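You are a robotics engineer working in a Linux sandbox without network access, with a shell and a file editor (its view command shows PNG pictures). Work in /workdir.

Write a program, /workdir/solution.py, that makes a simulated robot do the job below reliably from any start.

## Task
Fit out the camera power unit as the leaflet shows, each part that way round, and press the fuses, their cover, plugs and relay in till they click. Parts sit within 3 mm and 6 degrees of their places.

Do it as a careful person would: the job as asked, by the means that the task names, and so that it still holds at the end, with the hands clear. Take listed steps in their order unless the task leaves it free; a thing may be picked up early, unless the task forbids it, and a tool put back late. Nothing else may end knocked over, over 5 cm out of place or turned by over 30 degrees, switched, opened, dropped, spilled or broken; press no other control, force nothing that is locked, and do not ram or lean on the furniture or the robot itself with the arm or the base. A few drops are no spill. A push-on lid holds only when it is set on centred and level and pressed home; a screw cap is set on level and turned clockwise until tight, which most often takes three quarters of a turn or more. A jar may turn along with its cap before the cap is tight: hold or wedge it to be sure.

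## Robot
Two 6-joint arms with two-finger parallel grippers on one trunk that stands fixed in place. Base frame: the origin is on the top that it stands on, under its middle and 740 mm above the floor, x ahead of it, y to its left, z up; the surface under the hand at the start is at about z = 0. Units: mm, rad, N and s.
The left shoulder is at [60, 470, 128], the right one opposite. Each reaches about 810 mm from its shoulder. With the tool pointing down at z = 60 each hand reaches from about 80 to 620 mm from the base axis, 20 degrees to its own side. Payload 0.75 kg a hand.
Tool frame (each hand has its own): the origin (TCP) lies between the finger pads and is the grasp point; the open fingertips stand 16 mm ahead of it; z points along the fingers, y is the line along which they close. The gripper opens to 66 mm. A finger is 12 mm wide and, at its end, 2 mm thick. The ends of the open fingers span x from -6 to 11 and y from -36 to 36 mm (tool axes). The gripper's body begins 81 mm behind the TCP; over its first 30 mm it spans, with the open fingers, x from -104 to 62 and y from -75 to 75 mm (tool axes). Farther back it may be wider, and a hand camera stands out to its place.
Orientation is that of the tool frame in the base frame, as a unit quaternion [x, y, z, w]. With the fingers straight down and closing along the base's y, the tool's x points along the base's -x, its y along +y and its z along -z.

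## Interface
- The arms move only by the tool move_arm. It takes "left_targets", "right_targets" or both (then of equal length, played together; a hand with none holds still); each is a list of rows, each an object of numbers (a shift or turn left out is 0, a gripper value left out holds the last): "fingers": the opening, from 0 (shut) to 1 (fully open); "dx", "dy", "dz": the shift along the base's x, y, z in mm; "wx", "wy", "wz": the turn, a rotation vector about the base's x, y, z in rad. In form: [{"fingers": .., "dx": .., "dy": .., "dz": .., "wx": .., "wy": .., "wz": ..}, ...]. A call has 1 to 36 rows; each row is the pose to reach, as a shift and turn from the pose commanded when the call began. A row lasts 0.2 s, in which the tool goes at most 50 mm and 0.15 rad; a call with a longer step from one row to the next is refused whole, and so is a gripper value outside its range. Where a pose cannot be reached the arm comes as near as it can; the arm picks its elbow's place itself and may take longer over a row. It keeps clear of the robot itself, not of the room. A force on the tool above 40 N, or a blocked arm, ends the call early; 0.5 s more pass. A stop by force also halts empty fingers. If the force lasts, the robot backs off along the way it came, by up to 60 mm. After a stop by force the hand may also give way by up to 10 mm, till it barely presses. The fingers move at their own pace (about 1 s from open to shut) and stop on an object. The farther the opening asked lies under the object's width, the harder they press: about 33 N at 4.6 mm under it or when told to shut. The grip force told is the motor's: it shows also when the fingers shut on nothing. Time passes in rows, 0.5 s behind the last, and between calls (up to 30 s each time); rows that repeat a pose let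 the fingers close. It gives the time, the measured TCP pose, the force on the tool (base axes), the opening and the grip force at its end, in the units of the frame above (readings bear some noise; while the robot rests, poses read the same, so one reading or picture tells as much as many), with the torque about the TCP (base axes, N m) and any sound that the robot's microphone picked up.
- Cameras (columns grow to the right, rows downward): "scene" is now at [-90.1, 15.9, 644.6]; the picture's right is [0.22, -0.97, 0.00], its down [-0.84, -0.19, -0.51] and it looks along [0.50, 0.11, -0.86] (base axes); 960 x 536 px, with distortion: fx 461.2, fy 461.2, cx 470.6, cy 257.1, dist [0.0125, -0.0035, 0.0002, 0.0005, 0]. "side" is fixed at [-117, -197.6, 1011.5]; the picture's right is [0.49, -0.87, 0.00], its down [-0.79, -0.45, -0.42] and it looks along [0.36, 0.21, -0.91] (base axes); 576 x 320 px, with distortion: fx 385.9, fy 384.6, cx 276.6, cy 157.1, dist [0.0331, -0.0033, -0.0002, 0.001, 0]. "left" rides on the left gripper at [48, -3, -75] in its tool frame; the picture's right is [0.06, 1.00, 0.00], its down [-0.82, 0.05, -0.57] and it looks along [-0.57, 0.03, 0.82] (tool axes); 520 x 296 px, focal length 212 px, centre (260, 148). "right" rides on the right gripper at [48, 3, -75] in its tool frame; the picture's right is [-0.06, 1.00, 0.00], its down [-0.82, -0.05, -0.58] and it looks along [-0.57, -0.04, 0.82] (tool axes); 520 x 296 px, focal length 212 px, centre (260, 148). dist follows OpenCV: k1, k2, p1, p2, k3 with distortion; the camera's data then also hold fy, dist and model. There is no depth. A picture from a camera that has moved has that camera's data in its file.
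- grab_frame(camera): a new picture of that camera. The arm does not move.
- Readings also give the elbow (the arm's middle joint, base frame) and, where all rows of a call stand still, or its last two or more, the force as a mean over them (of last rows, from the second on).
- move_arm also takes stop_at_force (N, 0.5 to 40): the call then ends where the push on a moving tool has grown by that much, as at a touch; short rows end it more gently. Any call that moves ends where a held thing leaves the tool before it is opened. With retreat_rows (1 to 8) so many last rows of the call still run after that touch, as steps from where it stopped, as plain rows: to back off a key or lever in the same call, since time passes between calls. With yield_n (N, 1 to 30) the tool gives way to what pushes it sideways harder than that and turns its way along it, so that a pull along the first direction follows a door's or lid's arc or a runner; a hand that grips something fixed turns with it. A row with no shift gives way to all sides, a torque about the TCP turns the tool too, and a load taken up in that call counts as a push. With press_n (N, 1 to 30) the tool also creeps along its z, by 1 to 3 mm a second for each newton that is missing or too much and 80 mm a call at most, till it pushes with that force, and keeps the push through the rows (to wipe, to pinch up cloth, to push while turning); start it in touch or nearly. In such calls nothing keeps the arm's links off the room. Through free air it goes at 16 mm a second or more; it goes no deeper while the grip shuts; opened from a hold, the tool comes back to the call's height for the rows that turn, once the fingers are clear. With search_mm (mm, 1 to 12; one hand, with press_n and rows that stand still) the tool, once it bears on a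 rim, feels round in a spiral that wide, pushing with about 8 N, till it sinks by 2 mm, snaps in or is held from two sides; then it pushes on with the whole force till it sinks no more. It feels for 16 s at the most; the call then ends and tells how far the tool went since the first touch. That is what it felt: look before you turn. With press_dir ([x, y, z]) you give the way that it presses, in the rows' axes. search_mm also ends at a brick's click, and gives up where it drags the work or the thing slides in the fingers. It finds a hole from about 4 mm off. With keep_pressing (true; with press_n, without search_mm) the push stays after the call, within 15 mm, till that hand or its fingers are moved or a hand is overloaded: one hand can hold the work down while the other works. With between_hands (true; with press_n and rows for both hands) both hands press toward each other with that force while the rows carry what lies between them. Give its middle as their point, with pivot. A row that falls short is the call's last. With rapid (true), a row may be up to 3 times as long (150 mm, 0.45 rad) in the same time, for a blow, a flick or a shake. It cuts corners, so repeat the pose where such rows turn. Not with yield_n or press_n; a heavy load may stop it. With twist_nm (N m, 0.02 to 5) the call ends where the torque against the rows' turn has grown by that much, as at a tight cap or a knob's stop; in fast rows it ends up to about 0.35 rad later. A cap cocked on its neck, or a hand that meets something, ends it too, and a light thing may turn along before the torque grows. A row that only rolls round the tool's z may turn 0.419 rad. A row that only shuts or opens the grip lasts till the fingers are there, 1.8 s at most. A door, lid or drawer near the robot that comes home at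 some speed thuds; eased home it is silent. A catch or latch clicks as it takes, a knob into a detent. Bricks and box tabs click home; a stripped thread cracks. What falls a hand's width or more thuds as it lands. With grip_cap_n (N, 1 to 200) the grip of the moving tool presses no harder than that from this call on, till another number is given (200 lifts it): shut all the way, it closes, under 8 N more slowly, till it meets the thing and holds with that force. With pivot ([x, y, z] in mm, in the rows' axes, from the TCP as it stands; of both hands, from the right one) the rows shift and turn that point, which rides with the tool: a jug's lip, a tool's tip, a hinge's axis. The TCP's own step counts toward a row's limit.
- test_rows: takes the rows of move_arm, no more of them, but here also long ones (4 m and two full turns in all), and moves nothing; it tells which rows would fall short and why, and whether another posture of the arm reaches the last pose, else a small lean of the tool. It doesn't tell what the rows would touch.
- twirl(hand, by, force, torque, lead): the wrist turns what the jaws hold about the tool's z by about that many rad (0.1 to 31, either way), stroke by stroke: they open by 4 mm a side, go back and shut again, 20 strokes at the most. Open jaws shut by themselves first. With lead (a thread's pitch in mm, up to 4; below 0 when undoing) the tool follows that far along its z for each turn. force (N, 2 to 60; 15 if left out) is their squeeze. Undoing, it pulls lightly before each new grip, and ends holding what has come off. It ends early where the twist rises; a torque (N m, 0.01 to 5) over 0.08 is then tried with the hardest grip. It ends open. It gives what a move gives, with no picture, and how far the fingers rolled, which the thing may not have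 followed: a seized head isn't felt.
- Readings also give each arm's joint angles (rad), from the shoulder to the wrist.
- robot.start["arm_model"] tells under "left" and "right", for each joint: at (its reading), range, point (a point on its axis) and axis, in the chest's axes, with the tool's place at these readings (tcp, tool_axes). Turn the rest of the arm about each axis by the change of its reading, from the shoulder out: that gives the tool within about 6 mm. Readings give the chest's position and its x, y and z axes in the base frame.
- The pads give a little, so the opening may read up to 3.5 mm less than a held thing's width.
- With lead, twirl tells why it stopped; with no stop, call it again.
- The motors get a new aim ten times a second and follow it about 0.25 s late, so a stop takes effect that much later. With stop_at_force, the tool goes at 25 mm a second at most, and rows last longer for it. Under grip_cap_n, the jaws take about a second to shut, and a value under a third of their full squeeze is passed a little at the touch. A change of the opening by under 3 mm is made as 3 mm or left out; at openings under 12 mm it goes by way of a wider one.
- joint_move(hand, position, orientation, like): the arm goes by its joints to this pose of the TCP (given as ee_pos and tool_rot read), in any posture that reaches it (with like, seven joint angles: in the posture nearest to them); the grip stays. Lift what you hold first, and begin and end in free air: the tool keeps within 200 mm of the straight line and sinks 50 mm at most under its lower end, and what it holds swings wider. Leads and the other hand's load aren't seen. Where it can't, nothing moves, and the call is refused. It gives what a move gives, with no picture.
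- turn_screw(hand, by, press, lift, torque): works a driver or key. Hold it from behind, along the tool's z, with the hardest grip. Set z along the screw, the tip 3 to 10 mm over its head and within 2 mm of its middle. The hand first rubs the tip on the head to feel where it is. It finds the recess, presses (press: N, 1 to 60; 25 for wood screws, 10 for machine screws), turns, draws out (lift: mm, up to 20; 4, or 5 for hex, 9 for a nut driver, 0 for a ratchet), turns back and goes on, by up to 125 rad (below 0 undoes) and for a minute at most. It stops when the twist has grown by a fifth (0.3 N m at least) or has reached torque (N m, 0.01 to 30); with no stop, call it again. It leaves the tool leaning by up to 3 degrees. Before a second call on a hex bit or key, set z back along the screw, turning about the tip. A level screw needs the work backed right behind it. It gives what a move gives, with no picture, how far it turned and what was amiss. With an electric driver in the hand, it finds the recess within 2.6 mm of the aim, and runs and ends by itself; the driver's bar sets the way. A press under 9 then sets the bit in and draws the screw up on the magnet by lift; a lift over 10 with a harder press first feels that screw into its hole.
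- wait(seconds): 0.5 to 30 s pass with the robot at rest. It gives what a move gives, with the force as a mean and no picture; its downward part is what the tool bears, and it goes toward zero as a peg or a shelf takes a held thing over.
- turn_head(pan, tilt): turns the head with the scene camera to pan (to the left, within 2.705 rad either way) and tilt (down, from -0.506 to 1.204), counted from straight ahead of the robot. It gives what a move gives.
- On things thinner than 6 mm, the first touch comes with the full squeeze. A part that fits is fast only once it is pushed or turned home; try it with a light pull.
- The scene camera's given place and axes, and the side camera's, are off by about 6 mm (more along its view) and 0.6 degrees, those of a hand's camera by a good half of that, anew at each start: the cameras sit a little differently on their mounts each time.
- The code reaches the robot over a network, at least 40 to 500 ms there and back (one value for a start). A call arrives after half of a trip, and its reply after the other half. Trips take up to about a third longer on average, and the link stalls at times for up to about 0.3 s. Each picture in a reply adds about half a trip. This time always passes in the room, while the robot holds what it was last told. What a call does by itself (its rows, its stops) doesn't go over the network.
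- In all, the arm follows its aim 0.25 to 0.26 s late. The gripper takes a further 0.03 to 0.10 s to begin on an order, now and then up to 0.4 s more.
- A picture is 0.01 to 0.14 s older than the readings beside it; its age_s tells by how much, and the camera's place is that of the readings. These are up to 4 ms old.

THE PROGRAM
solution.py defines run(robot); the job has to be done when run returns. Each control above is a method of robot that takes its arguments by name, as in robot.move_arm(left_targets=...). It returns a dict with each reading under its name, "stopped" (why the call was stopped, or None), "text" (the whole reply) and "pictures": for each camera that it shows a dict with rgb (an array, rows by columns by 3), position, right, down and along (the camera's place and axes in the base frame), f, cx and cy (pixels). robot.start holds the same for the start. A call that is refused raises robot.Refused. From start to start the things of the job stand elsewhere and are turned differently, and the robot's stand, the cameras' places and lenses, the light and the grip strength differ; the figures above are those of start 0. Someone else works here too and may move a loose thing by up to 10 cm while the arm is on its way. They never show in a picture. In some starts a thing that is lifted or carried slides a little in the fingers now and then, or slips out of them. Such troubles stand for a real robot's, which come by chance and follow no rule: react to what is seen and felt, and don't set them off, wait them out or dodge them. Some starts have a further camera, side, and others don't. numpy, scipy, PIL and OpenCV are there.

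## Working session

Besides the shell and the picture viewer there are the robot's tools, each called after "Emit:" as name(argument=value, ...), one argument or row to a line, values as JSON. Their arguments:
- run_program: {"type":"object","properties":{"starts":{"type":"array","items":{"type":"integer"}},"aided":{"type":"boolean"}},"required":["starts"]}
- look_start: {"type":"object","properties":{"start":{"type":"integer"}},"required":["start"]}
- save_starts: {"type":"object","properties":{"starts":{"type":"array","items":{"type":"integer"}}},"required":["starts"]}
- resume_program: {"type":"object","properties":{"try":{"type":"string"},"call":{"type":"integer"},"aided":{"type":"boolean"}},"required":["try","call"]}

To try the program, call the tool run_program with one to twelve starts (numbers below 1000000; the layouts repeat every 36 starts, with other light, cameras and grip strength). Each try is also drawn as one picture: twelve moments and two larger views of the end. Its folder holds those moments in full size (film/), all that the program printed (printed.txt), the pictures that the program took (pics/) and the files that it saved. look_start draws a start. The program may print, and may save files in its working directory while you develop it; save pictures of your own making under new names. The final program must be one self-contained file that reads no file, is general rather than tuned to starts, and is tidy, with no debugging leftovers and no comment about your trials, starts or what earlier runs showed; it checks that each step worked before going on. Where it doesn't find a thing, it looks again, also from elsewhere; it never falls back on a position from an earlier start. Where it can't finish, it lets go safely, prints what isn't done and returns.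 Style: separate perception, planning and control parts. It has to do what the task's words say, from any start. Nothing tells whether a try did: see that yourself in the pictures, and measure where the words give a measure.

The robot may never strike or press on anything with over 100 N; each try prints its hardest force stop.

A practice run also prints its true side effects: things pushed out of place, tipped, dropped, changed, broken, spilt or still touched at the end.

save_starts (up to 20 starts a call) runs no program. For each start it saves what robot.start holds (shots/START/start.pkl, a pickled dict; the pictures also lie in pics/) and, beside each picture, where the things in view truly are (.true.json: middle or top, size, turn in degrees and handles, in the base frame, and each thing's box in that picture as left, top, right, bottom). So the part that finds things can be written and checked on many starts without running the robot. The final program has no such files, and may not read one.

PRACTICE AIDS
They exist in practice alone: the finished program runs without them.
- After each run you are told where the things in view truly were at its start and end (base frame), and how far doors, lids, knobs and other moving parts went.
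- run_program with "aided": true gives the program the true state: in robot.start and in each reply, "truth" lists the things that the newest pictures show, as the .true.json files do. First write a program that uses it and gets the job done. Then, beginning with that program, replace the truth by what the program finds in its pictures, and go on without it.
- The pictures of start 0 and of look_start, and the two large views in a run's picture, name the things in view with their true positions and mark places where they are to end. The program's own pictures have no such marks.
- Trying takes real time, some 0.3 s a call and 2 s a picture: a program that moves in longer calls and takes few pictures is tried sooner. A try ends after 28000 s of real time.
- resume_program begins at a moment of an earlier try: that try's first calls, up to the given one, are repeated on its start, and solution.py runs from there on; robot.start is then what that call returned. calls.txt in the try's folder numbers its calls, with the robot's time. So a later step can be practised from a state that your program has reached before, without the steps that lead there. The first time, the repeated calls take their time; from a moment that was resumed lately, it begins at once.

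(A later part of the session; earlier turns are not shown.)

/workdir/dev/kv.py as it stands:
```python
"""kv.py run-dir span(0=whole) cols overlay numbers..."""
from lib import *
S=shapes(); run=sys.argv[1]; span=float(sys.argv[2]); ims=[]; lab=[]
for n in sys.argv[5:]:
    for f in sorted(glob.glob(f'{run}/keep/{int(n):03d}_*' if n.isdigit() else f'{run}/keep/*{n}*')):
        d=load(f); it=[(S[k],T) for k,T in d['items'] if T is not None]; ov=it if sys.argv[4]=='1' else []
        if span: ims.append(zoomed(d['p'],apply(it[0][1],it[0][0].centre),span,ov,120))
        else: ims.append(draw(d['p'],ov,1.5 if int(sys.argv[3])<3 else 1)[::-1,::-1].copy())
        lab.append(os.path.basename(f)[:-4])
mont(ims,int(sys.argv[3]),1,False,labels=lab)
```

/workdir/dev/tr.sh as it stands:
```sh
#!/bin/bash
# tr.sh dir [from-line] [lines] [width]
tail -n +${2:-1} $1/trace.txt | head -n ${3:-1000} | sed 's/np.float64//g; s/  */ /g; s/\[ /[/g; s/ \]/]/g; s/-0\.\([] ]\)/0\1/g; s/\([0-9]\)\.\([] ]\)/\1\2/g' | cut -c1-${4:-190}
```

```bash
cd /workdir; cat src/40_vision.py
```

```text
# ======================================================================================
# Perception
# ======================================================================================

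class Picture:
    """A picture without distortion, as brightness and two colour differences that are zero on the table."""

    def __init__(self, colours, focal, centre, pose, hidden=None):
        self.colours, self.focal, self.centre, self.pose = colours, focal, centre, pose
        self.hidden = np.zeros(colours.shape[:2], bool) if hidden is None else hidden

    @classmethod
    def develop(cls, shot):
        rgb, centre = np.asarray(shot["rgb"], "f4"), np.array([shot["cx"], shot["cy"]]) - 0.5
        if shot.get("dist") is not None:
            lens = np.array([[shot["f"], 0, centre[0]], [0, shot.get("fy", shot["f"]), centre[1]], [0, 0, 1]])
            pinhole = np.array([[shot["f"], 0, centre[0]], [0, shot["f"], centre[1]], [0, 0, 1]])
            rgb = cv2.undistort(rgb, lens, np.array(shot["dist"], float), None, pinhole)
        pixels = rgb[::3, ::3].reshape(-1, 3)
        grey = (pixels.min(1) > 0.72 * pixels.max(1)) & (pixels.min(1) > 90) & (pixels.max(1) < 252)
        if grey.sum() > 200:
            pixels = pixels[grey]
            pixels = pixels[pixels.sum(1) >= np.median(pixels.sum(1))]
            tint = np.median(pixels / pixels.mean(1, keepdims=True), axis=0)
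            rgb = np.minimum(rgb / tint, 255 / tint.max())
        axes = Rotation.from_matrix(np.c_[shot["right"], shot["down"], shot["along"]]).as_matrix()
        return cls((rgb @ OPPONENT.T).astype("f4"), shot["f"], centre, make_pose(shot["position"], axes))

    def project(self, points):
        """The pixels and depths of points."""
        local = (np.asarray(points, float) - self.pose[:3, 3]) @ self.pose[:3, :3]
        return local[..., :2] / np.maximum(local[..., 2:], 1) * self.focal + self.centre, local[..., 2]

    def rays(self, pixels):
        slopes = (np.asarray(pixels, float) - self.centre) / self.focal
        return slopes @ self.pose[:3, :2].T + self.pose[:3, 2]

    def point_at(self, pixels, height):
        """Where the rays of these pixels come down to a height."""
        rays = self.rays(pixels)
        return self.pose[:3, 3] + rays * (height - self.pose[2, 3]) / np.minimum(rays[..., 2:], -1e-3)

    def shows(self, points, margin=3):
        pixels, depth = self.project(points)
        limit = np.array(self.hidden.shape[::-1]) - 1
        inside = (depth > 20) & np.all((pixels >= margin) & (pixels <= limit - margin), axis=-1)
        pixels = np.clip(np.round(pixels), 0, limit).astype(int)
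        return inside & ~self.hidden[pixels[..., 1], pixels[..., 0]]

    def sample(self, pixels, image=None):
        image = self.colours if image is None else image
        if not len(pixels):
            return np.zeros(pixels.shape[:-1] + image.shape[2:])
        values = cv2.remap(image, pixels.reshape(len(pixels), -1, 2).astype("f4"), None, cv2.INTER_LINEAR,
                           borderMode=cv2.BORDER_REPLICATE)
        return values.reshape(pixels.shape[:-1] + image.shape[2:])

    def crop(self, pixel, half, zoom):
        """The square of 2 * half + 1 pixels round a pixel, after zooming; what is hidden looks like table."""
        offsets = np.arange(-half, half + 1) / zoom
        grid = pixel + np.stack(np.meshgrid(offsets, offsets), -1)
        source = cv2.GaussianBlur(self.colours, (0, 0), 0.45 / zoom) if zoom < 0.8 else self.colours
        colours = self.sample(grid, source)
        hidden = self.sample(grid, np.pad(self.hidden[1:-1, 1:-1], 1, constant_values=True).astype("f4")) > 0.5
        if not hidden.all():
            colours[hidden] = np.percentile(colours[~hidden, 0], 60), 0, 0
        return Picture(colours, self.focal * zoom, (self.centre - pixel) * zoom + half, self.pose, hidden)

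    def mask_of(self, things, margin=3):
        """The pixels that the things fill; a thing of few boxes goes by each box, any other by its bounds."""
        mask = np.zeros(self.hidden.shape, "u1")
        for thing in things:
            shape = thing.shape
            for bounds in np.stack([shape.low, shape.high], 1) if len(shape.low) < 7 else [shape.bounds]:
                pixels, depth = self.project(apply(thing.pose, corners_of(bounds)))
                if depth.min() > 5:
                    cv2.fillConvexPoly(mask, cv2.convexHull(np.round(pixels).astype("i4")), 1)
        return cv2.dilate(mask, np.ones((2 * margin + 1,) * 2)) > 0

    def without(self, things):
        """The same picture with these things hidden."""
        return Picture(self.colours, self.focal, self.centre, self.pose, self.hidden | self.mask_of(things))

    def render(self, shape, pose, pixels):
        """The depths and colours that a thing on the table would give these pixels."""
        depth, hit, face = shape.cast(apply(inverse(pose), self.pose[:3, 3]), self.rays(pixels) @ pose[:3, :3])
        colours = shape.colours[hit] * (1 - shape.shade * (1 - abs(pose[2, face])))[:, None]
        colours[np.isinf(depth)] = OPPONENT @ TABLE
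        return depth, colours

    def slopes(self, pose, points, normals):
        """How far the points' pixels go along the normals, for each part of a step of the thing's pose."""
        pixels, depth = self.project(points)
        sideways = np.c_[normals * self.focal, -np.sum(normals * (pixels - self.centre), 1)] / depth[:, None]
        sideways = sideways @ self.pose[:3, :3].T
        return np.c_[sideways, np.cross(points - pose[:3, 3], sideways)]


def match_looks(picture, shape, poses, reach, width=44):
    """Draws the thing at each pose and slides it by up to reach over the picture; gives (likeness, pose) for each."""
    pixel, depth = picture.project(np.mean([apply(pose, shape.centre) for pose in poses], axis=0))
    scale = picture.focal / max(depth, 50)
    zoom = min(2.0, width / (np.linalg.norm(shape.size) * scale))
    slide = int(reach * scale * zoom) + 2
    view = picture.crop(pixel, width + slide, zoom)
    found = []
    for pose in poses:
        corners = view.project(apply(pose, shape.corners))[0]
        low = np.clip(corners.min(0) - 3, slide, 2 * width + slide - 4).astype(int)
        high = np.clip(corners.max(0) + 5, low + 4, 2 * width + slide + 1).astype(int)
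        grid = np.stack(np.meshgrid(np.arange(low[0], high[0]), np.arange(low[1], high[1])), -1)
        depth, colours = view.render(shape, pose, grid.reshape(-1, 2))
        drawing = cv2.GaussianBlur(colours.reshape(grid.shape[:2] + (3,)).astype("f4"), (0, 0), 0.6 * max(1, zoom))
        outline = cv2.dilate(np.isfinite(depth).reshape(grid.shape[:2]).astype("f4"), np.ones((7, 7)))
        window = view.colours[low[1] - slide:high[1] + slide, low[0] - slide:high[0] + slide]
        scores = cv2.matchTemplate(window, drawing, cv2.TM_CCOEFF_NORMED, mask=outline)
        _, score, _, best = cv2.minMaxLoc(np.nan_to_num(scores, nan=-1, posinf=-1, neginf=-1))
        centre = apply(pose, shape.centre)
        pixel, depth = view.project(centre)
        ray = view.rays(pixel + best - slide)
        level = ray[2] < -0.35 * np.linalg.norm(ray)
        there = view.point_at(pixel + best - slide, centre[2]) if level else view.pose[:3, 3] + ray * depth
        found.append((score, shift(*(there - centre)) @ pose))
    return found


@dataclass
class Edges:
    """Points of a thing's edges in one picture, the way across each, and the change of colour that way."""
    points: np.ndarray
    normals: np.ndarray
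    tangents: np.ndarray
    contrasts: np.ndarray

    def only(self, chosen):
        return Edges(self.points[chosen], self.normals[chosen], self.tangents[chosen], self.contrasts[chosen])


def visible_edges(picture, shape, pose):
    """The edge points that the picture can show, with their pixels and what the drawing has across each."""
    points = apply(pose, shape.points)
    keep = np.flatnonzero(picture.shows(points))
    pixels, depth = picture.project(points[keep])
    tangents = picture.project(points[keep] + shape.tangents[keep] @ pose[:3, :3].T)[0] - pixels
    front = (picture.render(shape, pose, pixels)[0] > depth - 0.5) & (np.linalg.norm(tangents, axis=1) > 0.4)
    pixels, tangents = pixels[front], tangents[front]
    normals = unit(tangents[:, ::-1] * [1, -1])
    drawn = [picture.render(shape, pose, pixels + normals * gap) for gap in (-1.8, -0.25, 0.25, 1.8)]
    return Edges(shape.points[keep[front]], normals, tangents, drawn[2][1] - drawn[1][1]), pixels, *zip(*drawn)


def lone(colours):
    """Where the drawing has a clear edge with no other close beside it."""
    before, contrast, after = np.linalg.norm(np.diff(colours, axis=0), axis=2)
    return (contrast > 9) & (np.maximum(before, after) < 0.35 * contrast)


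def drawn_edges(picture, shape, pose):
    """The edges with the contrasts that the thing has on the table."""
    edges, _, _, colours = visible_edges(picture, shape, pose)
    return edges.only(lone(colours))


def edges_in_clutter(picture, shape, pose):
    """The edges with the contrasts that the thing has against what the picture shows behind it."""
    edges, pixels, depths, colours = visible_edges(picture, shape, pose)
    for depth, colour, gap in zip(depths, colours, (-3, -3, 3, 3)):
        colour[np.isinf(depth)] = picture.sample(pixels + edges.normals * gap)[np.isinf(depth)]
    edges.contrasts = colours[2] - colours[1]
    return edges.only(lone(colours))


def edges_as_seen(picture, shape, pose):
    """All edges, each with the contrast that the picture has there: glare and bare metal turn any other round."""
    edges, pixels, depths, colours = visible_edges(picture, shape, pose)
    for depth, colour in zip(depths, colours):
        colour[np.isinf(depth)] = 300, 0, 0
    edges.contrasts = picture.sample(pixels + 1.2 * edges.normals) - picture.sample(pixels - 1.2 * edges.normals)
    return edges.only(lone(colours))


def find_edges(picture, pixels, edges, reach):
    """Looks across each expected edge: where the picture's own edge is, and how strong."""
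    offsets = np.arange(-reach - 1.5, reach + 1.51, 0.5)
    across = offsets[:, None, None] * edges.normals[:, None, None]
    along = np.linspace(-0.9, 0.9, 5)[:, None] * edges.tangents[:, None, None]
    profile = np.einsum("noac,nc->no", picture.sample(pixels[:, None, None] + across + along), unit(edges.contrasts)) / 5
    rise = (profile[:, 4:] - profile[:, :-4] + profile[:, 3:-1] - profile[:, 1:-3]) / 3
    peaks = (rise[:, 1:-1] > rise[:, :-2]) & (rise[:, 1:-1] >= rise[:, 2:])
    enough = 0.5 * np.linalg.norm(edges.contrasts, axis=1, keepdims=True)
    scores = np.where(peaks, np.minimum(rise[:, 1:-1], enough) * np.exp(-1.4 * (offsets[3:-3] / reach) ** 2), -1)
    each, best = np.arange(len(pixels)), scores.argmax(1)
    before, peak, after = (rise[each, best + i] for i in range(3))
    offset = offsets[3:-3][best] + np.clip(0.25 * (before - after) / np.minimum(before - 2 * peak + after, -1e-6), -0.5, 0.5)
    return pixels + edges.normals * offset[:, None], np.where(scores.max(1) > 0, peak, 0)


@dataclass
class Fit:
    pose: np.ndarray
    information: np.ndarray = field(default_factory=lambda: np.zeros((6, 6)))
    share: float = 0.0
    count: int = 0


def fit_edges(pictures, shape, pose, prior, reaches=(4, 3, 2, 2), expect=drawn_edges, anchor=None):
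    """Moves the thing till its edges lie on those of the pictures; share tells how many of them then do."""
    start, fit = pose if anchor is None else anchor, Fit(pose)
    for reach in reaches:
        seen = []
        for picture in pictures:
            edges = expect(picture, shape, pose)
            if len(edges.points):
                seen.append((picture, edges, *find_edges(picture, picture.project(apply(pose, edges.points))[0], edges, reach)))
        if not seen:
            return Fit(pose)
        strength = np.concatenate([entry[3] for entry in seen])
        for _ in range(4):
            misses, slopes = [], []
            for picture, edges, pixels, _ in seen:
                points = apply(pose, edges.points)
                misses.append(np.sum((pixels - picture.project(points)[0]) * edges.normals, 1))
                slopes.append(picture.slopes(pose, points, edges.normals))
            misses, slopes = np.concatenate(misses), np.vstack(slopes)
            weights = 4 * strength ** 2 / (strength ** 2 + 36) / (1 + (misses / (0.35 * reach)) ** 2) ** 2
            information = slopes.T @ (slopes * weights[:, None])
            pose = moved(pose, np.linalg.solve(information + prior,
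                                               slopes.T @ (weights * misses) - prior @ step_between(start, pose)))
        agree = (abs(misses) < 0.8) & (strength > 3)
        fit = Fit(pose, information, float(agree.mean()), int(agree.sum()))
    return fit


def slide_edges(picture, shape, pose, reach, rolls=(0.0,)):
    """The pose after the slide and roll of the whole picture, by up to reach pixels, that suits the edges best."""
    edges = drawn_edges(picture, shape, pose)
    if len(edges.points) < 10:
        return pose
    pixels, depth = picture.project(apply(pose, edges.points))
    smooth, steps = cv2.GaussianBlur(picture.colours, (0, 0), 1.8), np.arange(-reach, reach + 1, 3.0)
    slides, enough = np.stack(np.meshgrid(steps, steps), -1).reshape(-1, 2), 0.3 * np.linalg.norm(edges.contrasts, axis=1) + 7
    options = []
    for roll in rolls:
        rolled = picture.centre + (pixels - picture.centre) @ turn(2, roll)[:2, :2].T
        ahead, behind = (picture.sample((rolled + gap * edges.normals)[:, None] + slides, smooth) for gap in (2, -2))
        scores = np.tanh(np.einsum("nsc,nc->ns", ahead - behind, unit(edges.contrasts)) / enough[:, None]).sum(0)
        options.append((scores.max(), roll, *slides[scores.argmax()]))
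    _, roll, right, down = max(options)
    step = shift(*np.multiply((right, down), np.median(depth) / picture.focal)) @ turn(2, roll)
    return picture.pose @ step @ inverse(picture.pose) @ pose



def edge_evidence(picture, shape, pose):
    """For each of the thing's edge points, how clearly the picture has an edge that runs that way there: -1 to 1."""
    edges = edges_as_seen(picture, shape, pose)
    along = unit(edges.tangents)[:, None]
    pixels = picture.project(apply(pose, edges.points))[0][:, None] + np.array([[-0.7], [0.0], [0.7]]) * edges.tangents[:, None]
    across, beside = (np.sum((picture.sample(pixels + 0.8 * way) - picture.sample(pixels - 0.8 * way)) ** 2, axis=2).mean(1)
                      for way in (edges.normals[:, None], along))
    return (across - beside) / (across + beside + 60)
```

```bash
cd /workdir; dev/tr.sh runs/033_start30 1 4000 130 | grep 'held\|pick' | sed -n 5,32p; python3 dev/kv.py runs/033_start30 0 3 1 21 22 39 46 47 48 49 50 51 2>&1 | tail -1
```

```text
 186 54 8 held 51.8 [0.1 0.1 0 -0.2 0.6 0] ev 0.71
 225 66 13 pick battery left cost 0.0 gap 57.15 depth 22.0 width 43.15 [0 0 -1] 
 238 75 14 held 42.9 [-1.6 0.1 -0.1 -0.3 0.6 -0.4] ev 0.55
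 248 78 15 held 42.9 [-0.5 -0.1 0.2 0.1 -0.1 0] ev 0.69
 250 80 16 held 42.9 [-0.3 0 0.2 -0.1 -0.2 0] ev 0.68
 257 88 17 held 42.9 [-0.4 0 0.2 0 -0.1 0.1] ev 0.62
 264 93 19 pick battery left cost 0.0 gap 57.15 depth 22.0 width 43.15 [0 0 -1] 
 273 101 20 held 42.9 LOOSE [-0.3 0.2 1.3 0.3 -0.5 0.8] ev 0.11
 276 103 21 held 42.9 LOOSE [-0.2 -0.1 0.2 0 -0.4 0] ev 0.14
 286 108 22 held 42.9 LOOSE [0 0 0.1 0 0 -0.1] ev 0.13
 381 124 28 pick battery left cost 0.0 gap 57.15 depth 22.0 width 43.15 [0 0 -1] 
 394 132 29 held 42.9 [-1.2 0 0.2 -0.1 0.9 0.5] ev 0.63
 400 135 30 held 42.9 [0.3 0 0.3 0 0.1 0] ev 0.68
 402 137 31 held 42.9 [0.3 0 0.3 0 0 0] ev 0.69
 411 144 32 held 42.9 [0.9 0 0.3 0.1 1.4 -0.2] ev 0.65
 498 176 37 pick purple fuse right cost 0.24 gap 33.0 depth 4.7 width 19.0 [0 0 -1] staged
 510 184 38 held 17.8 [-0.3 0 0.9 -0.1 -0.1 0.4] ev 0.66
 517 186 39 held 17.8 LOOSE [0.8 0 0.4 0 -0.4 -0.1] ev 0.25
 543 195 42 pick purple fuse left cost 0.39 gap 33.0 depth 4.7 width 19.0 [-0.3 -0.5 -0.8] 
 555 203 43 held 17.8 [-0.5 0.1 0.5 -0.1 0.4 0] ev 0.49
 564 205 44 held 17.8 [0.1 0 0.2 -0.1 -0.6 0.2] ev 0.49
 567 207 45 held 17.8 [0.2 0 0.2 -0.1 -0.4 0.2] ev 0.49
 581 217 46 held 17.8 [0.4 0 0.2 -0.1 0.3 0.2] ev 0.51
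 591 222 48 pick purple fuse left cost 1.74 gap 33.0 depth 7.0 width 19.0 [0.2 0.4 -0.9] 
 601 230 49 held 18.1 LOOSE [1.2 -0.1 0.8 0.1 0.5 -0.1] ev 0.2
 603 232 50 held 18.1 LOOSE [1.4 0.3 0.4 0.1 -0.3 0] ev 0.51
 612 236 51 held 18.1 LOOSE [0.6 0.3 -0.1 0 -2.9 0] ev 0.52
 649 255 57 pick purple fuse left cost 1.74 gap 33.0 depth 7.0 width 19.0 [-0.6 0 -0.8] 
```

View /workdir/view/a.png

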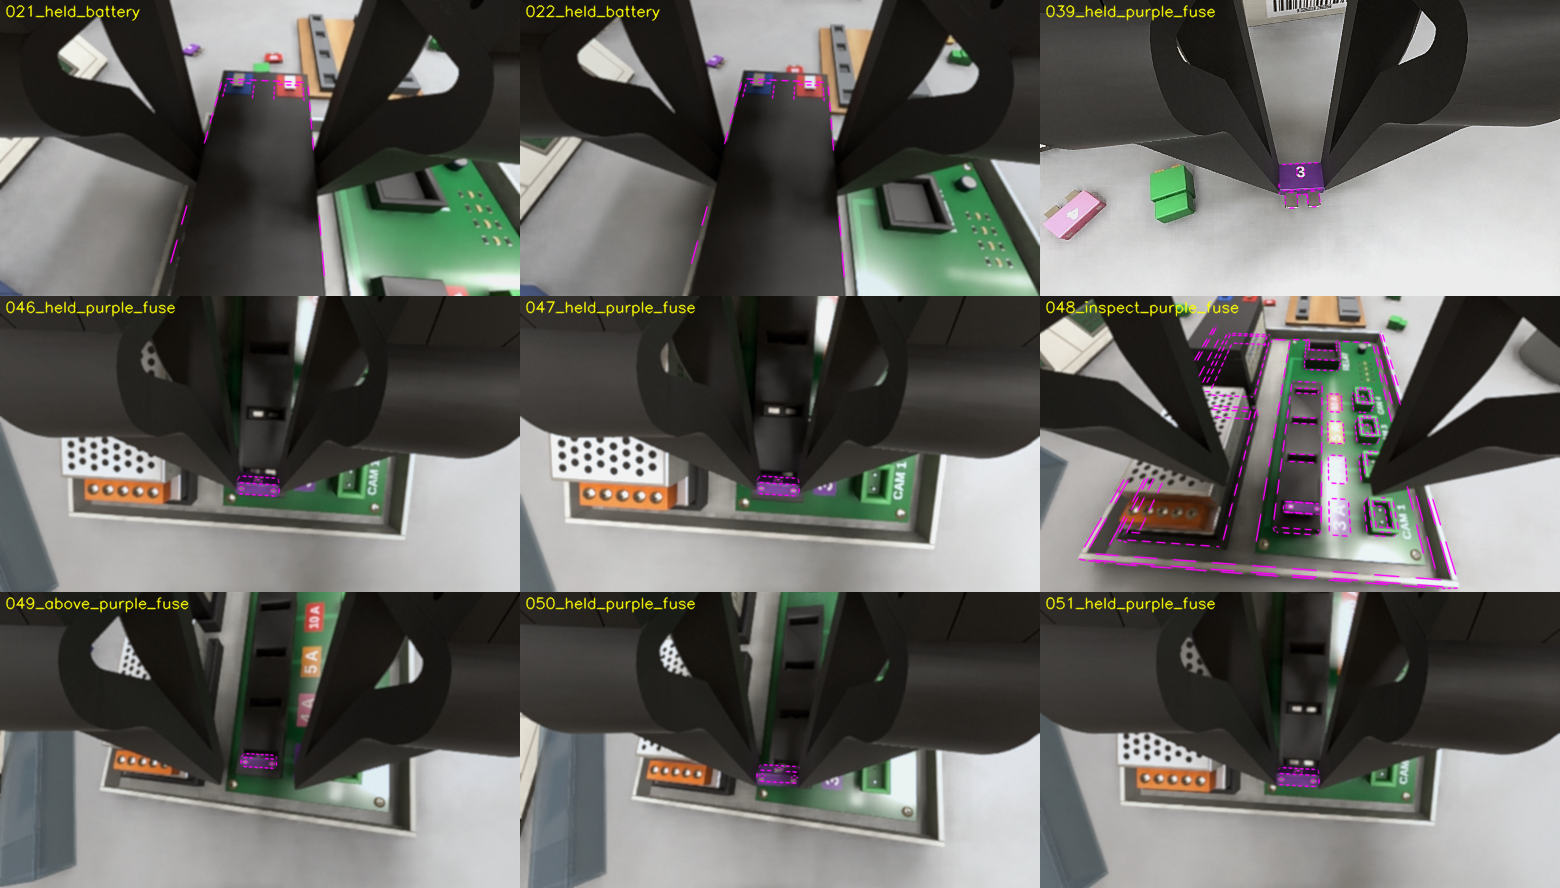

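```bash
cd /workdir; dev/tr.sh runs/033_start30 1 4000 170 | awk '($2>=78 && $2<=101) || ($2>=205 && $2<=230) || ($2>=975 && $2<=1040)'; echo; dev/tr.sh runs/033_start62 1 4000 170 | awk '($2>=790 && $2<=840)'; echo;  dev/tr.sh runs/033_start71 1 4000 170 | awk '($2>=160 && $2<=192)'
```

```text
 248 78 15 held 42.9 [-0.5 -0.1 0.2 0.1 -0.1 0] ev 0.69
 248 78 16 chassis 0.87 41 [-0.4 0.3 0.8 -0.1 0 0.3]
 248 78 16 off seat [0.8 -0.3 24.9 0 0 -0.4] [2.4 -2.2 2.1] TRUE [0.9 2 26.9] y-90 t1
 250 80 16 held 42.9 [-0.3 0 0.2 -0.1 -0.2 0] ev 0.68
 250 80 17 chassis 0.86 38 [-0.3 0.1 -0.3 0 0.2 0.1]
 250 80 17 off seat [0.7 0 16.7 0 -0.3 -0.2] [2.5 -3.4 1.9] TRUE [0.9 2 17.9] y-90 t1
 251 82 17 lined up 2 [-0.1 -0.2 13.5 0.1 0.1 0.3]
 257 87 17 lowered -2.0 [-0.5 -0.9 -0.7 -0.3 0 -0.1] [3.2 -5.6 3.2]
 257 88 17 held 42.9 [-0.4 0 0.2 0 -0.1 0.1] ev 0.62
 258 88 18 chassis 0.9 35 [0.5 0 0.2 0 0.3 -0.2]
 258 88 18 off seat [-0.8 -1.2 -0.6 -0.2 -0.3 0.1] [3.2 -5.6 3.2] TRUE [-0.1 1 0.9] y-90 t1
 264 93 18 chassis 0.92 169 [0.2 -0.3 -0.2 0 -0.4 -0.1]
 264 93 18 inspect battery [-0.3 1 4.5 -1.8 -0.7 1.2] ev [45 45 47 47] TRUE [-0.1 1 -0.1] y-90 t0
 264 93 19 pick battery left cost 0.0 gap 57.15 depth 22.0 width 43.15 [0 0 -1] 
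 268 95 19 above 0.62 [0.6 2.5 -2 -0.3 0.3 -0.7] ev 0.59
 270 98 20 down -0.7 [-1.5 -1.1 -1.1 -0.4 0.1 0.1] [2.2 -3.8 6.3]
 270 99 20 shut 42.9 [-0.9 -0.3 -2.4 0 0 -0.1]
 273 101 20 held 42.9 LOOSE [-0.3 0.2 1.3 0.3 -0.5 0.8] ev 0.11
 564 205 44 held 17.8 [0.1 0 0.2 -0.1 -0.6 0.2] ev 0.49
 564 205 45 chassis 0.76 79 [-0.1 0.1 0.1 0.1 0.1 0.1]
 564 205 45 off seat [0.9 1.3 25.6 -0.8 -0.5 -0.5] [1.1 -3.6 5.8] TRUE [1 0 25.8] y-91 t11
 567 207 45 held 17.8 [0.2 0 0.2 -0.1 -0.4 0.2] ev 0.49
 567 207 46 chassis 0.75 80 [0.1 -0.2 0.5 0 0.1 0]
 567 207 46 off seat [1.1 0.7 14.8 0.6 -0.3 -0.1] [-8.3 15.6 1.8] TRUE [1 -1 14.8] y-91 t9
 572 211 46 lined up 0.5 [0.3 -0.3 11.3 0 -0.1 0.1]
 577 214 46 lowered 3.0 [0.2 1.3 8.1 0.1 -0.2 0.2] [-1.4 1.3 12]
 578 215 46 push 6 [-0.5 1.8 4.3 0.6 0.2 0.3] [-2.4 5.5 8.1] [0 0]
 580 216 46 push 11 [-0.3 1.7 3.7 0.5 0.1 0.2] [-0.4 1.3 16.6] [0.3 -0.9]
 581 217 46 held 17.8 [0.4 0 0.2 -0.1 0.3 0.2] ev 0.51
 581 217 47 chassis 0.79 84 [0.2 -0.1 -0.2 -0.1 0 0]
 581 217 47 off seat [-0.4 1.5 3.7 1.3 0.1 0.2] [-0.4 1.3 16.6] TRUE [0 1 3.9] y-91 t5
 591 222 47 chassis 0.8 275 [-0.2 0.5 -0.2 0.1 0 -0.1]
 591 222 47 inspect purple fuse [0.6 -0.7 4.5 -14.4 -11.6 1.4] ev [8 11 15 -4] TRUE [-2 2 4.9] y-91 t17
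 591 222 48 pick purple fuse left cost 1.74 gap 33.0 depth 7.0 width 19.0 [0.2 0.4 -0.9] 
 594 224 48 above 0.94 [0.1 0.1 0 -0.4 0.2 -0.5] ev 0.53
 596 227 49 down -0.7 [-0.2 -0.4 0 -0.1 -0.3 0] [-6.7 9.9 2]
 597 228 49 shut 18.1 [0.1 -0.8 -0.2 -0.3 -0.3 0]
 601 230 49 held 18.1 LOOSE [1.2 -0.1 0.8 0.1 0.5 -0.1] ev 0.2
1603 975 227 held 27.0 [-2 0.5 -0.3 -0.7 -1.2 -0.2] ev 0.77
1610 977 228 CHECKPOINT 977 insert relay
1610 978 228 held 27.0 [0.1 -0.1 0.2 0.2 0.2 0] ev 0.78
1610 978 229 chassis 0.86 36 [0.4 0.4 -0.1 -0.1 -0.2 -0.2]
1610 978 229 off seat [1.2 1.2 22.6 0.4 -0.5 0.1] [1.1 -4 5.5] TRUE [1 2 24] y180 t1
1612 980 229 held 27.0 [0.2 -0.2 0.1 0.3 0.3 0.1] ev 0.79
1612 980 230 chassis 0.82 33 [-0.3 0 -0.1 0 0 0]
1612 980 230 off seat [0.6 -1.1 14.3 0 -0.2 0] [0 -2 5] TRUE [0 -1 16] y180 t1
1613 982 230 lined up 2 [0 -0.2 12.2 -0.2 -0.1 0.2]
1617 985 230 lowered 2.4 [0 0.1 6.8 0.2 0.2 0.1] [-2 -0.9 8.5]
1627 986 230 TEXT the left tool went since the first touch: [0.4, -0.6, -4.0] | stopped in row 2 (left hand): it sank and bears again, or is held from two sides
1627 986 230 felt in [275.2 25.4 52.6] [0.4 -5.8 0.5]
1627 987 230 settled [275.2 25.4 52.7] [-0.2 16 -6.9]
1629 988 230 push 6 [0.5 -0.4 0.8 0.6 -0.3 0] [0.2 -6.7 11.5] [0 0]
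1630 989 230 push 11 [0.6 -0.3 -0.3 0.6 -0.2 -0.3] [0 0.8 13.6] [-0.3 0.2]
1631 990 230 TEXT heard: snap
1631 990 230 push 16 [0.4 -0.1 -2.2 0.3 -0.2 -0.2] [4 -7.1 16.2] [-0.6 0.4]
1632 991 230 held 27.0 [0.4 -0.1 -0.5 0.3 0 0] ev 0.76
1632 991 231 chassis 0.82 36 [0.2 -0.2 -0.1 -0.1 0.1 0.2]
1632 991 231 off seat [0.5 -0.2 -1.2 0.3 -0.1 -0.4] [4 -7.1 16.2] TRUE [0 0 -0.1] y180 t1
1637 996 231 chassis 0.89 76 [-0.2 -0.2 0 0.1 0.1 -0.1]
1637 996 231 inspect relay [-0.9 0.1 -0.9 0.5 0.6 -0.7] ev [57 57 58 63] TRUE [0 0 -0.1] y180 t1
1642 1002 232 push 6 [-0.1 0.6 0.1 0 0.1 -0.2] [4.2 -10.9 15.3] [0 0]
1643 1003 232 push 11 [-0.1 0.7 0 -0.1 0.1 -0.2] [4.5 -9.6 19.1] [0.1 -0.3]
1646 1006 232 chassis 0.85 81 [0.1 -0.3 -0.1 0 0 0]
1646 1006 232 inspect relay [-1.3 -0.1 -2.6 -0.1 0.4 0] ev [61 60 60 60] TRUE [0 0 -0.1] y180 t0
1646 1006 233 CHECKPOINT 1006 check supply
1648 1008 233 chassis 0.83 45 [0.2 0.3 0.1 0 0 0.1]
1649 1008 233 inspect supply [-0.2 -0.7 -0.2 -0.4 -0.6 0.5] ev [75 75 75 75] TRUE [-0.1 -1.1 0.2] y-90 t0
1649 1008 234 CHECKPOINT 1008 check battery
1651 1010 234 chassis 0.92 59 [-0.3 0.1 0.2 -0.1 -0.3 0]
1651 1010 234 inspect battery [-0.3 1.6 3.5 -0.6 -0.8 0.7] ev [45 47 47 47] TRUE [-0.1 1 -0.1] y-90 t0
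1651 1010 235 pick battery left cost 0.0 gap 57.15 depth 22.0 width 43.15 [0 0 -1] 
1654 1012 235 above 0.64 [1.1 1.5 -1.3 -1.2 0.3 -0.2] ev 0.57
1655 1015 236 down -0.7 [0.5 0.5 0.1 0 0 0.1] [2.8 -4.1 5.8]
1657 1016 236 shut 42.9 [0.1 0.1 -0.5 -0.1 0.2 0.1]
1659 1018 236 held 42.9 [-0.5 0.3 0.8 0.4 0 0] ev 0.52
1660 1019 237 CHECKPOINT 1019 insert battery
1660 1020 237 held 42.9 [-0.5 -0.1 0.5 -0.1 -1 -0.3] ev 0.51
1660 1020 238 chassis 0.78 14 [0.3 0.2 0.5 0 0.1 0]
1660 1020 238 off seat [-0.7 1.8 21 -0.8 0 0.6] [-14.8 22.3 -7.9] TRUE [-0.1 -1 20.9] y-90 t1
1662 1022 238 held 42.9 [-0.5 0 0.5 -0.1 -1 -0.3] ev 0.52
1662 1022 239 chassis 0.76 13 [0.1 0.2 0.3 0 0.1 0]
1662 1022 239 off seat [-0.1 1 14.8 -0.1 0 -0.1] [-15.6 22.5 -7] TRUE [-0.1 -1 14.9] y-91 t2
1665 1026 239 lined up 0.5 [1 -0.8 10.6 -0.1 0 -0.1]
1670 1031 239 lowered -2.0 [0.2 1 1.5 0 -0.1 0.1] [-6.1 9.1 3.3]
1671 1032 239 held 42.9 [-0.1 0 -0.1 0 0.1 0] ev 0.47
1671 1032 240 chassis 0.61 14 [-0.2 -0.4 -0.9 0.1 -0.1 -0.1]
1671 1032 240 off seat [0.9 1 2.7 1 0.2 -0.1] [-6.1 9.1 3.3] TRUE [0.9 -1 1.9] y-90 t2
1676 1035 240 TROUBLE it did not sit right
1680 1038 241 chassis from the head 0.84 38 [-0.1 -0.2 0 0 0 0]
1681 1038 241 spotted
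1681 1038 241 CHECKPOINT 1038 check battery
1685 1040 241 chassis 0.95 21 [-0.2 0 -0.2 0 -0.1 0]
1685 1040 241 inspect battery [1 -0.7 -0.3 -0.3 -0.4 -0.3] ev [62 62 62 62] TRUE [-0.1 -1 -0.1] y-90 t0
1685 1040 242 CHECKPOINT 1040 check fuse cover

1498 791 177 lowered 2.4 [-0.1 0.2 5.1 0 0.1 -0.1] [-5.4 21.1 7]
1500 792 177 push 6 [-0.2 0.1 4.6 0 0.1 0] [-0.9 -3.3 10.7] [0 0]
1502 793 177 push 11 [-0.1 0.2 2.9 0 -0.1 -0.2] [-1.5 -0.7 14.4] [0.1 0]
1503 794 177 TEXT heard: snap
1503 794 177 push 16 [-0.1 -0.1 -1.6 0.5 0.2 -0.4] [-0.4 -2.9 15.6] [0.2 -0.1]
1504 795 177 held 26.7 [0.4 -0.1 0.1 0.4 0.3 0] ev 0.81
1504 795 178 chassis 0.8 36 [-0.1 -0.4 -0.3 0 -0.1 0.1]
1504 795 178 off seat [0.4 0.2 -0.8 0.2 -0.2 -0.7] [-0.4 -2.9 15.6] TRUE [-1 0 -0.1] y179 t1
1509 800 178 chassis 0.81 76 [0.5 0.2 0.4 -0.1 0.2 -0.1]
1509 800 178 inspect relay [-1.3 0 -1.7 0.4 0.7 -0.2] ev [61 61 61 61] TRUE [-1 0 -0.1] y179 t1
1513 806 179 push 6 [0 0 0 -0.1 0.1 -0.1] [-2.6 2.6 9.1] [0 0]
1514 807 179 push 11 [0.1 -0.3 -0.2 -0.2 0 -0.1] [6.3 -11.7 20.8] [0 0]
1517 810 179 chassis 0.82 82 [0 0.3 0.2 0 0 0]
1517 810 179 inspect relay [-1.3 -0.1 -1.6 -0.1 1.2 -0.4] ev [62 62 61 61] TRUE [0 1 -0.1] y179 t0
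1517 810 180 CHECKPOINT 810 check supply
1518 812 180 chassis 0.9 46 [0 0.1 0.3 0.1 0.1 0.1]
1519 812 180 inspect supply [0 -0.8 -0.2 -0.5 -0.7 0.1] ev [72 72 72 72] TRUE [-0.1 -0.1 0.2] y-90 t0
1520 812 181 CHECKPOINT 812 check battery
1521 814 181 chassis 0.97 64 [-0.1 -0.2 -0.4 -0.1 -0.3 0]
1521 814 181 inspect battery [-0.4 1.2 2.8 -1.3 -0.9 0.7] ev [49 49 50 36] TRUE [-1.1 1 -0.1] y-90 t0
1521 814 182 pick battery left cost 0.0 gap 57.15 depth 22.0 width 43.15 [0 0 -1] 
1524 816 182 above 0.66 [1.2 0.8 -0.8 -1.2 0.1 -0.2] ev 0.6
1526 819 183 down -0.7 [-0.6 1.2 -3.8 0.2 0.4 -0.1] [-10.4 14 -0.8]
1527 820 183 shut 42.7 [0.1 0 -3.7 0.1 0 -0.2]
1529 822 183 held 42.7 [-0.7 -0.1 2.5 0.5 2.6 0.4] ev 0.47
1530 823 184 CHECKPOINT 823 insert battery
1531 824 184 held 42.7 [-0.6 -0.3 0.3 0.3 0.3 -0.1] ev 0.65
1531 824 185 chassis 0.7 14 [0 0.1 0.7 0 0.1 0]
1531 824 185 off seat [-2 -0.1 25.5 0.3 0.4 0] [4.5 -6 -11.3] TRUE [-2.1 1 25.9] y-90 t0
1532 826 185 held 42.7 [-0.6 -0.3 0.4 0.2 0 0] ev 0.64
1532 826 186 chassis 0.73 16 [-0.6 -0.1 -1 0.2 -0.4 0.3]
1532 826 186 off seat [1.4 1.9 11.2 0.1 0.5 -0.4] [2.1 -2.9 0.4] TRUE [-0.1 3 11.9] y-90 t0
1534 829 186 lined up 1 [-0.4 0 9.8 0 -0.1 -0.1]
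1539 834 186 lowered -2.0 [0.2 -0.6 -0.6 -0.2 0 0] [0.4 -0.7 4.6]
1540 835 186 held 42.7 [-0.4 -0.3 0.1 0.3 0.4 0.1] ev 0.61
1540 835 187 chassis 0.78 18 [0.4 0 0.8 0.2 0.1 -0.2]
1540 835 187 off seat [0.1 -0.4 -0.9 0 -0.1 -0.1] [0.4 -0.7 4.6] TRUE [-1.1 1 -0.1] y-90 t0
1544 838 187 TROUBLE it did not sit right

 422 160 31 push 6 [-0.2 -0.1 4.6 -0.3 0.6 0.9] [4 -0.5 2.8] [0 0]
 424 161 31 push 11 [-0.3 -0.1 4 -0.1 0.2 0.5] [0.5 -0.3 11.1] [0.1 0]
 426 162 31 push 16 [-0.7 0.1 3.3 0.1 0 0.4] [2.9 -4.6 16.2] [0.3 0.1]
 426 163 31 held 17.8 [-0.2 0 -0.2 0 -1.4 -0.1] ev 0.65
 426 163 32 chassis 0.9 155 [0.1 -0.2 -0.5 0 0.1 0]
 426 163 32 off seat [-0.3 -0.4 3.5 -0.3 -0.2 0.4] [2.9 -4.6 16.2] TRUE [0 0 3.9] y91 t2
 443 169 32 chassis 0.89 294 [0 0.2 0.5 -0.1 -0.1 -0.1]
 443 169 32 inspect purple fuse [0.5 -0.6 4.2 9 -13.8 1.4] ev [10 25 48 49] TRUE [-2 -1 4.9] y91 t15
 444 169 33 pick purple fuse left cost 1.74 gap 33.0 depth 7.0 width 19.0 [0.2 0.6 -0.8] 
 448 171 33 above 0.79 [0.1 1.3 0.1 0.7 0.1 -0.4] ev 0.78
 451 174 34 down -0.7 [0.1 0.1 0 0.1 0 0.1] [0.3 -1.6 5.7]
 453 175 34 shut 17.8 [-0.1 1.3 -1.6 0 -0.1 0.1]
 456 177 34 held 17.8 [-0.4 0.2 -0.1 0 0.1 0] ev 0.73
 460 178 35 CHECKPOINT 178 insert purple fuse
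 460 179 35 held 17.8 [-0.1 0 -0.1 0 -0.1 0] ev 0.71
 460 179 36 chassis 0.85 113 [-0.3 -0.2 0 0 -0.1 0]
 460 179 36 off seat [-0.4 0.1 23.6 0.3 0.2 -0.2] [5.6 -13.5 -3.6] TRUE [-1 0 26.8] y90 t2
 463 181 36 held 17.8 [-0.1 0 -0.1 0 -0.1 0.1] ev 0.71
 463 181 37 chassis 0.88 114 [-0.2 0.1 -0.1 0.1 0.1 0]
 463 181 37 off seat [-0.2 0.7 17 -0.1 -0.2 -0.1] [1 -0.5 6.5] TRUE [-1 0 20.8] y90 t2
 465 182 37 lined up 3 [0.2 0.3 11.6 0.3 0.1 -0.1]
 470 185 37 lowered 3.0 [0.4 -0.1 3.8 0.3 -0.1 0.1] [1.1 -0.6 7.7]
 472 186 37 push 6 [0.4 0 2.7 0.2 -0.2 0.2] [-0.8 4.7 10.3] [0 0]
 474 187 37 push 11 [0.1 0 1.1 -0.1 -0.2 0] [5.9 -6.2 13.3] [-0.2 0]
 477 188 37 TEXT heard: snap
 477 188 37 push 16 [0.1 0 -2.4 0 -0.1 -0.1] [3.3 -2.3 16.4] [-0.3 0]
 478 189 37 held 17.8 [-0.3 0 -0.2 0 -0.5 0] ev 0.71
 478 189 38 chassis 0.86 101 [-0.1 -0.2 0 -0.1 0 0]
 478 189 38 off seat [0.3 0 -2.3 -0.1 -0.2 0] [3.3 -2.3 16.4] TRUE [0 0 0.9] y90 t1
 485 192 38 TROUBLE it did not sit right
```

```bash
cd /workdir; python3 dev/kv.py runs/033_start30 0 3 1 inspect_battery; sed -n 1,245p src/30_shapes.py | grep -n "battery\|supply\|class Kind" -A12 | sed -n 1,120p
```

```text
137:def supply_shape(fine):
138-    boxes = box(-7.3, 0, 84, 51.4, 0, 33.4, WHITE) + box(42, 0, 15, 51.4, 0, 15, WHITE) + box(42.5, 0, 12, 42, 15, 25.5, ORANGE)
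139-    if not fine:
140-        return Shape(boxes + box(-7.3, 0, 75, 43, 33.4, 33.5, (175, 175, 172)), shade=0.35)
141-    for row, column in np.ndindex(8, 14):
142-        boxes += box(-43.3 + 5.32 * column + 2.7 * (row % 2), 19.9 - 5.68 * row, 3.1, 3.1, 33.4, 33.5, (50, 50, 50))
143-    return Shape(boxes, shade=0.35)
144-
145-
146:def battery_shape():
147-    boxes = box(0, 0, 97, 43, 0, 52, BLACK) + box(0, -21.5, 80, 0.2, 10, 42, WHITE) + box(0, 0, 97.1, 43.1, 43.8, 44.6, (15, 15, 15))
148-    for y, colour in ((-12, RED), (12, BLUE)):
149-        boxes += box(39.5, y, 12.5, 14, 52, 52.2, colour)
150-    return Shape(boxes)
151-
152-
153-def cover_shape():
154-    return Shape(box(0, 0, 133, 34, 0, 28, (104, 122, 138)), shade=0.08)
155-
156-
157-def leaflet_shape():
158-    """The sheet with its title and its nine pictures; it stands upright here and faces -x."""
--
173:class Kind:
174-    """A kind of part. It stands on z = 0 of its own frame, and the first box of its shape is what is gripped.
175-
176-    Counted from its seat, it first meets the chassis at the height `rim`, sinks to `entry` with no push, and
177-    may be let go under `catch`. It is spotted by the colour of its marker box, and measured by its fine shape.
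178-    A hollow part is clear, so that pictures don't tell its open side.
179-    """
180-    name: str
181-    shape: Shape
182-    ways_round: int
183-    grip_depth: float
184-    rim: float
185-    entry: float
--
228:    supply = Kind("supply", supply_shape(False), 1, 18.0, 10.0, 0.0, 3.5, False, 2, supply_shape(True))
229-    plug = Kind("plug", plug_shape(), 2, 10.5, 7.5, 3.0, 4.6)
230-    fuses = [Kind(f"{name} fuse", fuse_shape(colour), 2, 7.0, 10.0, 3.0, 5.5) for name, colour in FUSE_COLOURS.items()]
231:    return [part(supply, 56.1, 60, 6, 90),
232:            part(Kind("battery", battery_shape(), 1, 22.0, 10.0, 0.0, 3.5, False), 56.1, -60, 6, -90),
233-            *(part(fuse, -16, y, 12.6, 90) for fuse, y in zip(fuses, CHANNELS)),
234-            part(Kind("fuse cover", cover_shape(), 2, 14.0, 12.1, 3.0, 6.2, hollow=True), -16, 40, 10.5, 90),
235-            *(part(plug, -66, y, 12.6, 0) for y in CHANNELS),
236-            part(Kind("relay", relay_shape(), 4, 18.0, 9.4, 3.0, 5.2), -30, -76, 13.0, 0)]
237-
238-
239-def fixtures():
240-    """The robot's post and the feet of its arms."""
241-    post = Shape(box(0, 0, 94, 56, 0, 45, BLACK) + box(0, 0, 56, 94, 0, 45, BLACK) + box(0, 0, 78, 78, 0, 60, BLACK)
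242-                 + box(0, 0, 56, 56, 60, 110, BLACK) + box(-18, 0, 76, 44, 110, 200, BLACK) + box(-55, 0, 90, 44, 200, 340, BLACK))
243-    foot = Shape(box(0, 0, 205, 100, 0, 22, BLACK) + box(0, 0, 100, 205, 0, 22, BLACK) + box(0, 0, 160, 160, 0, 22, BLACK)
244-                 + box(-30, 0, 180, 110, 22, 85, BLACK))
```

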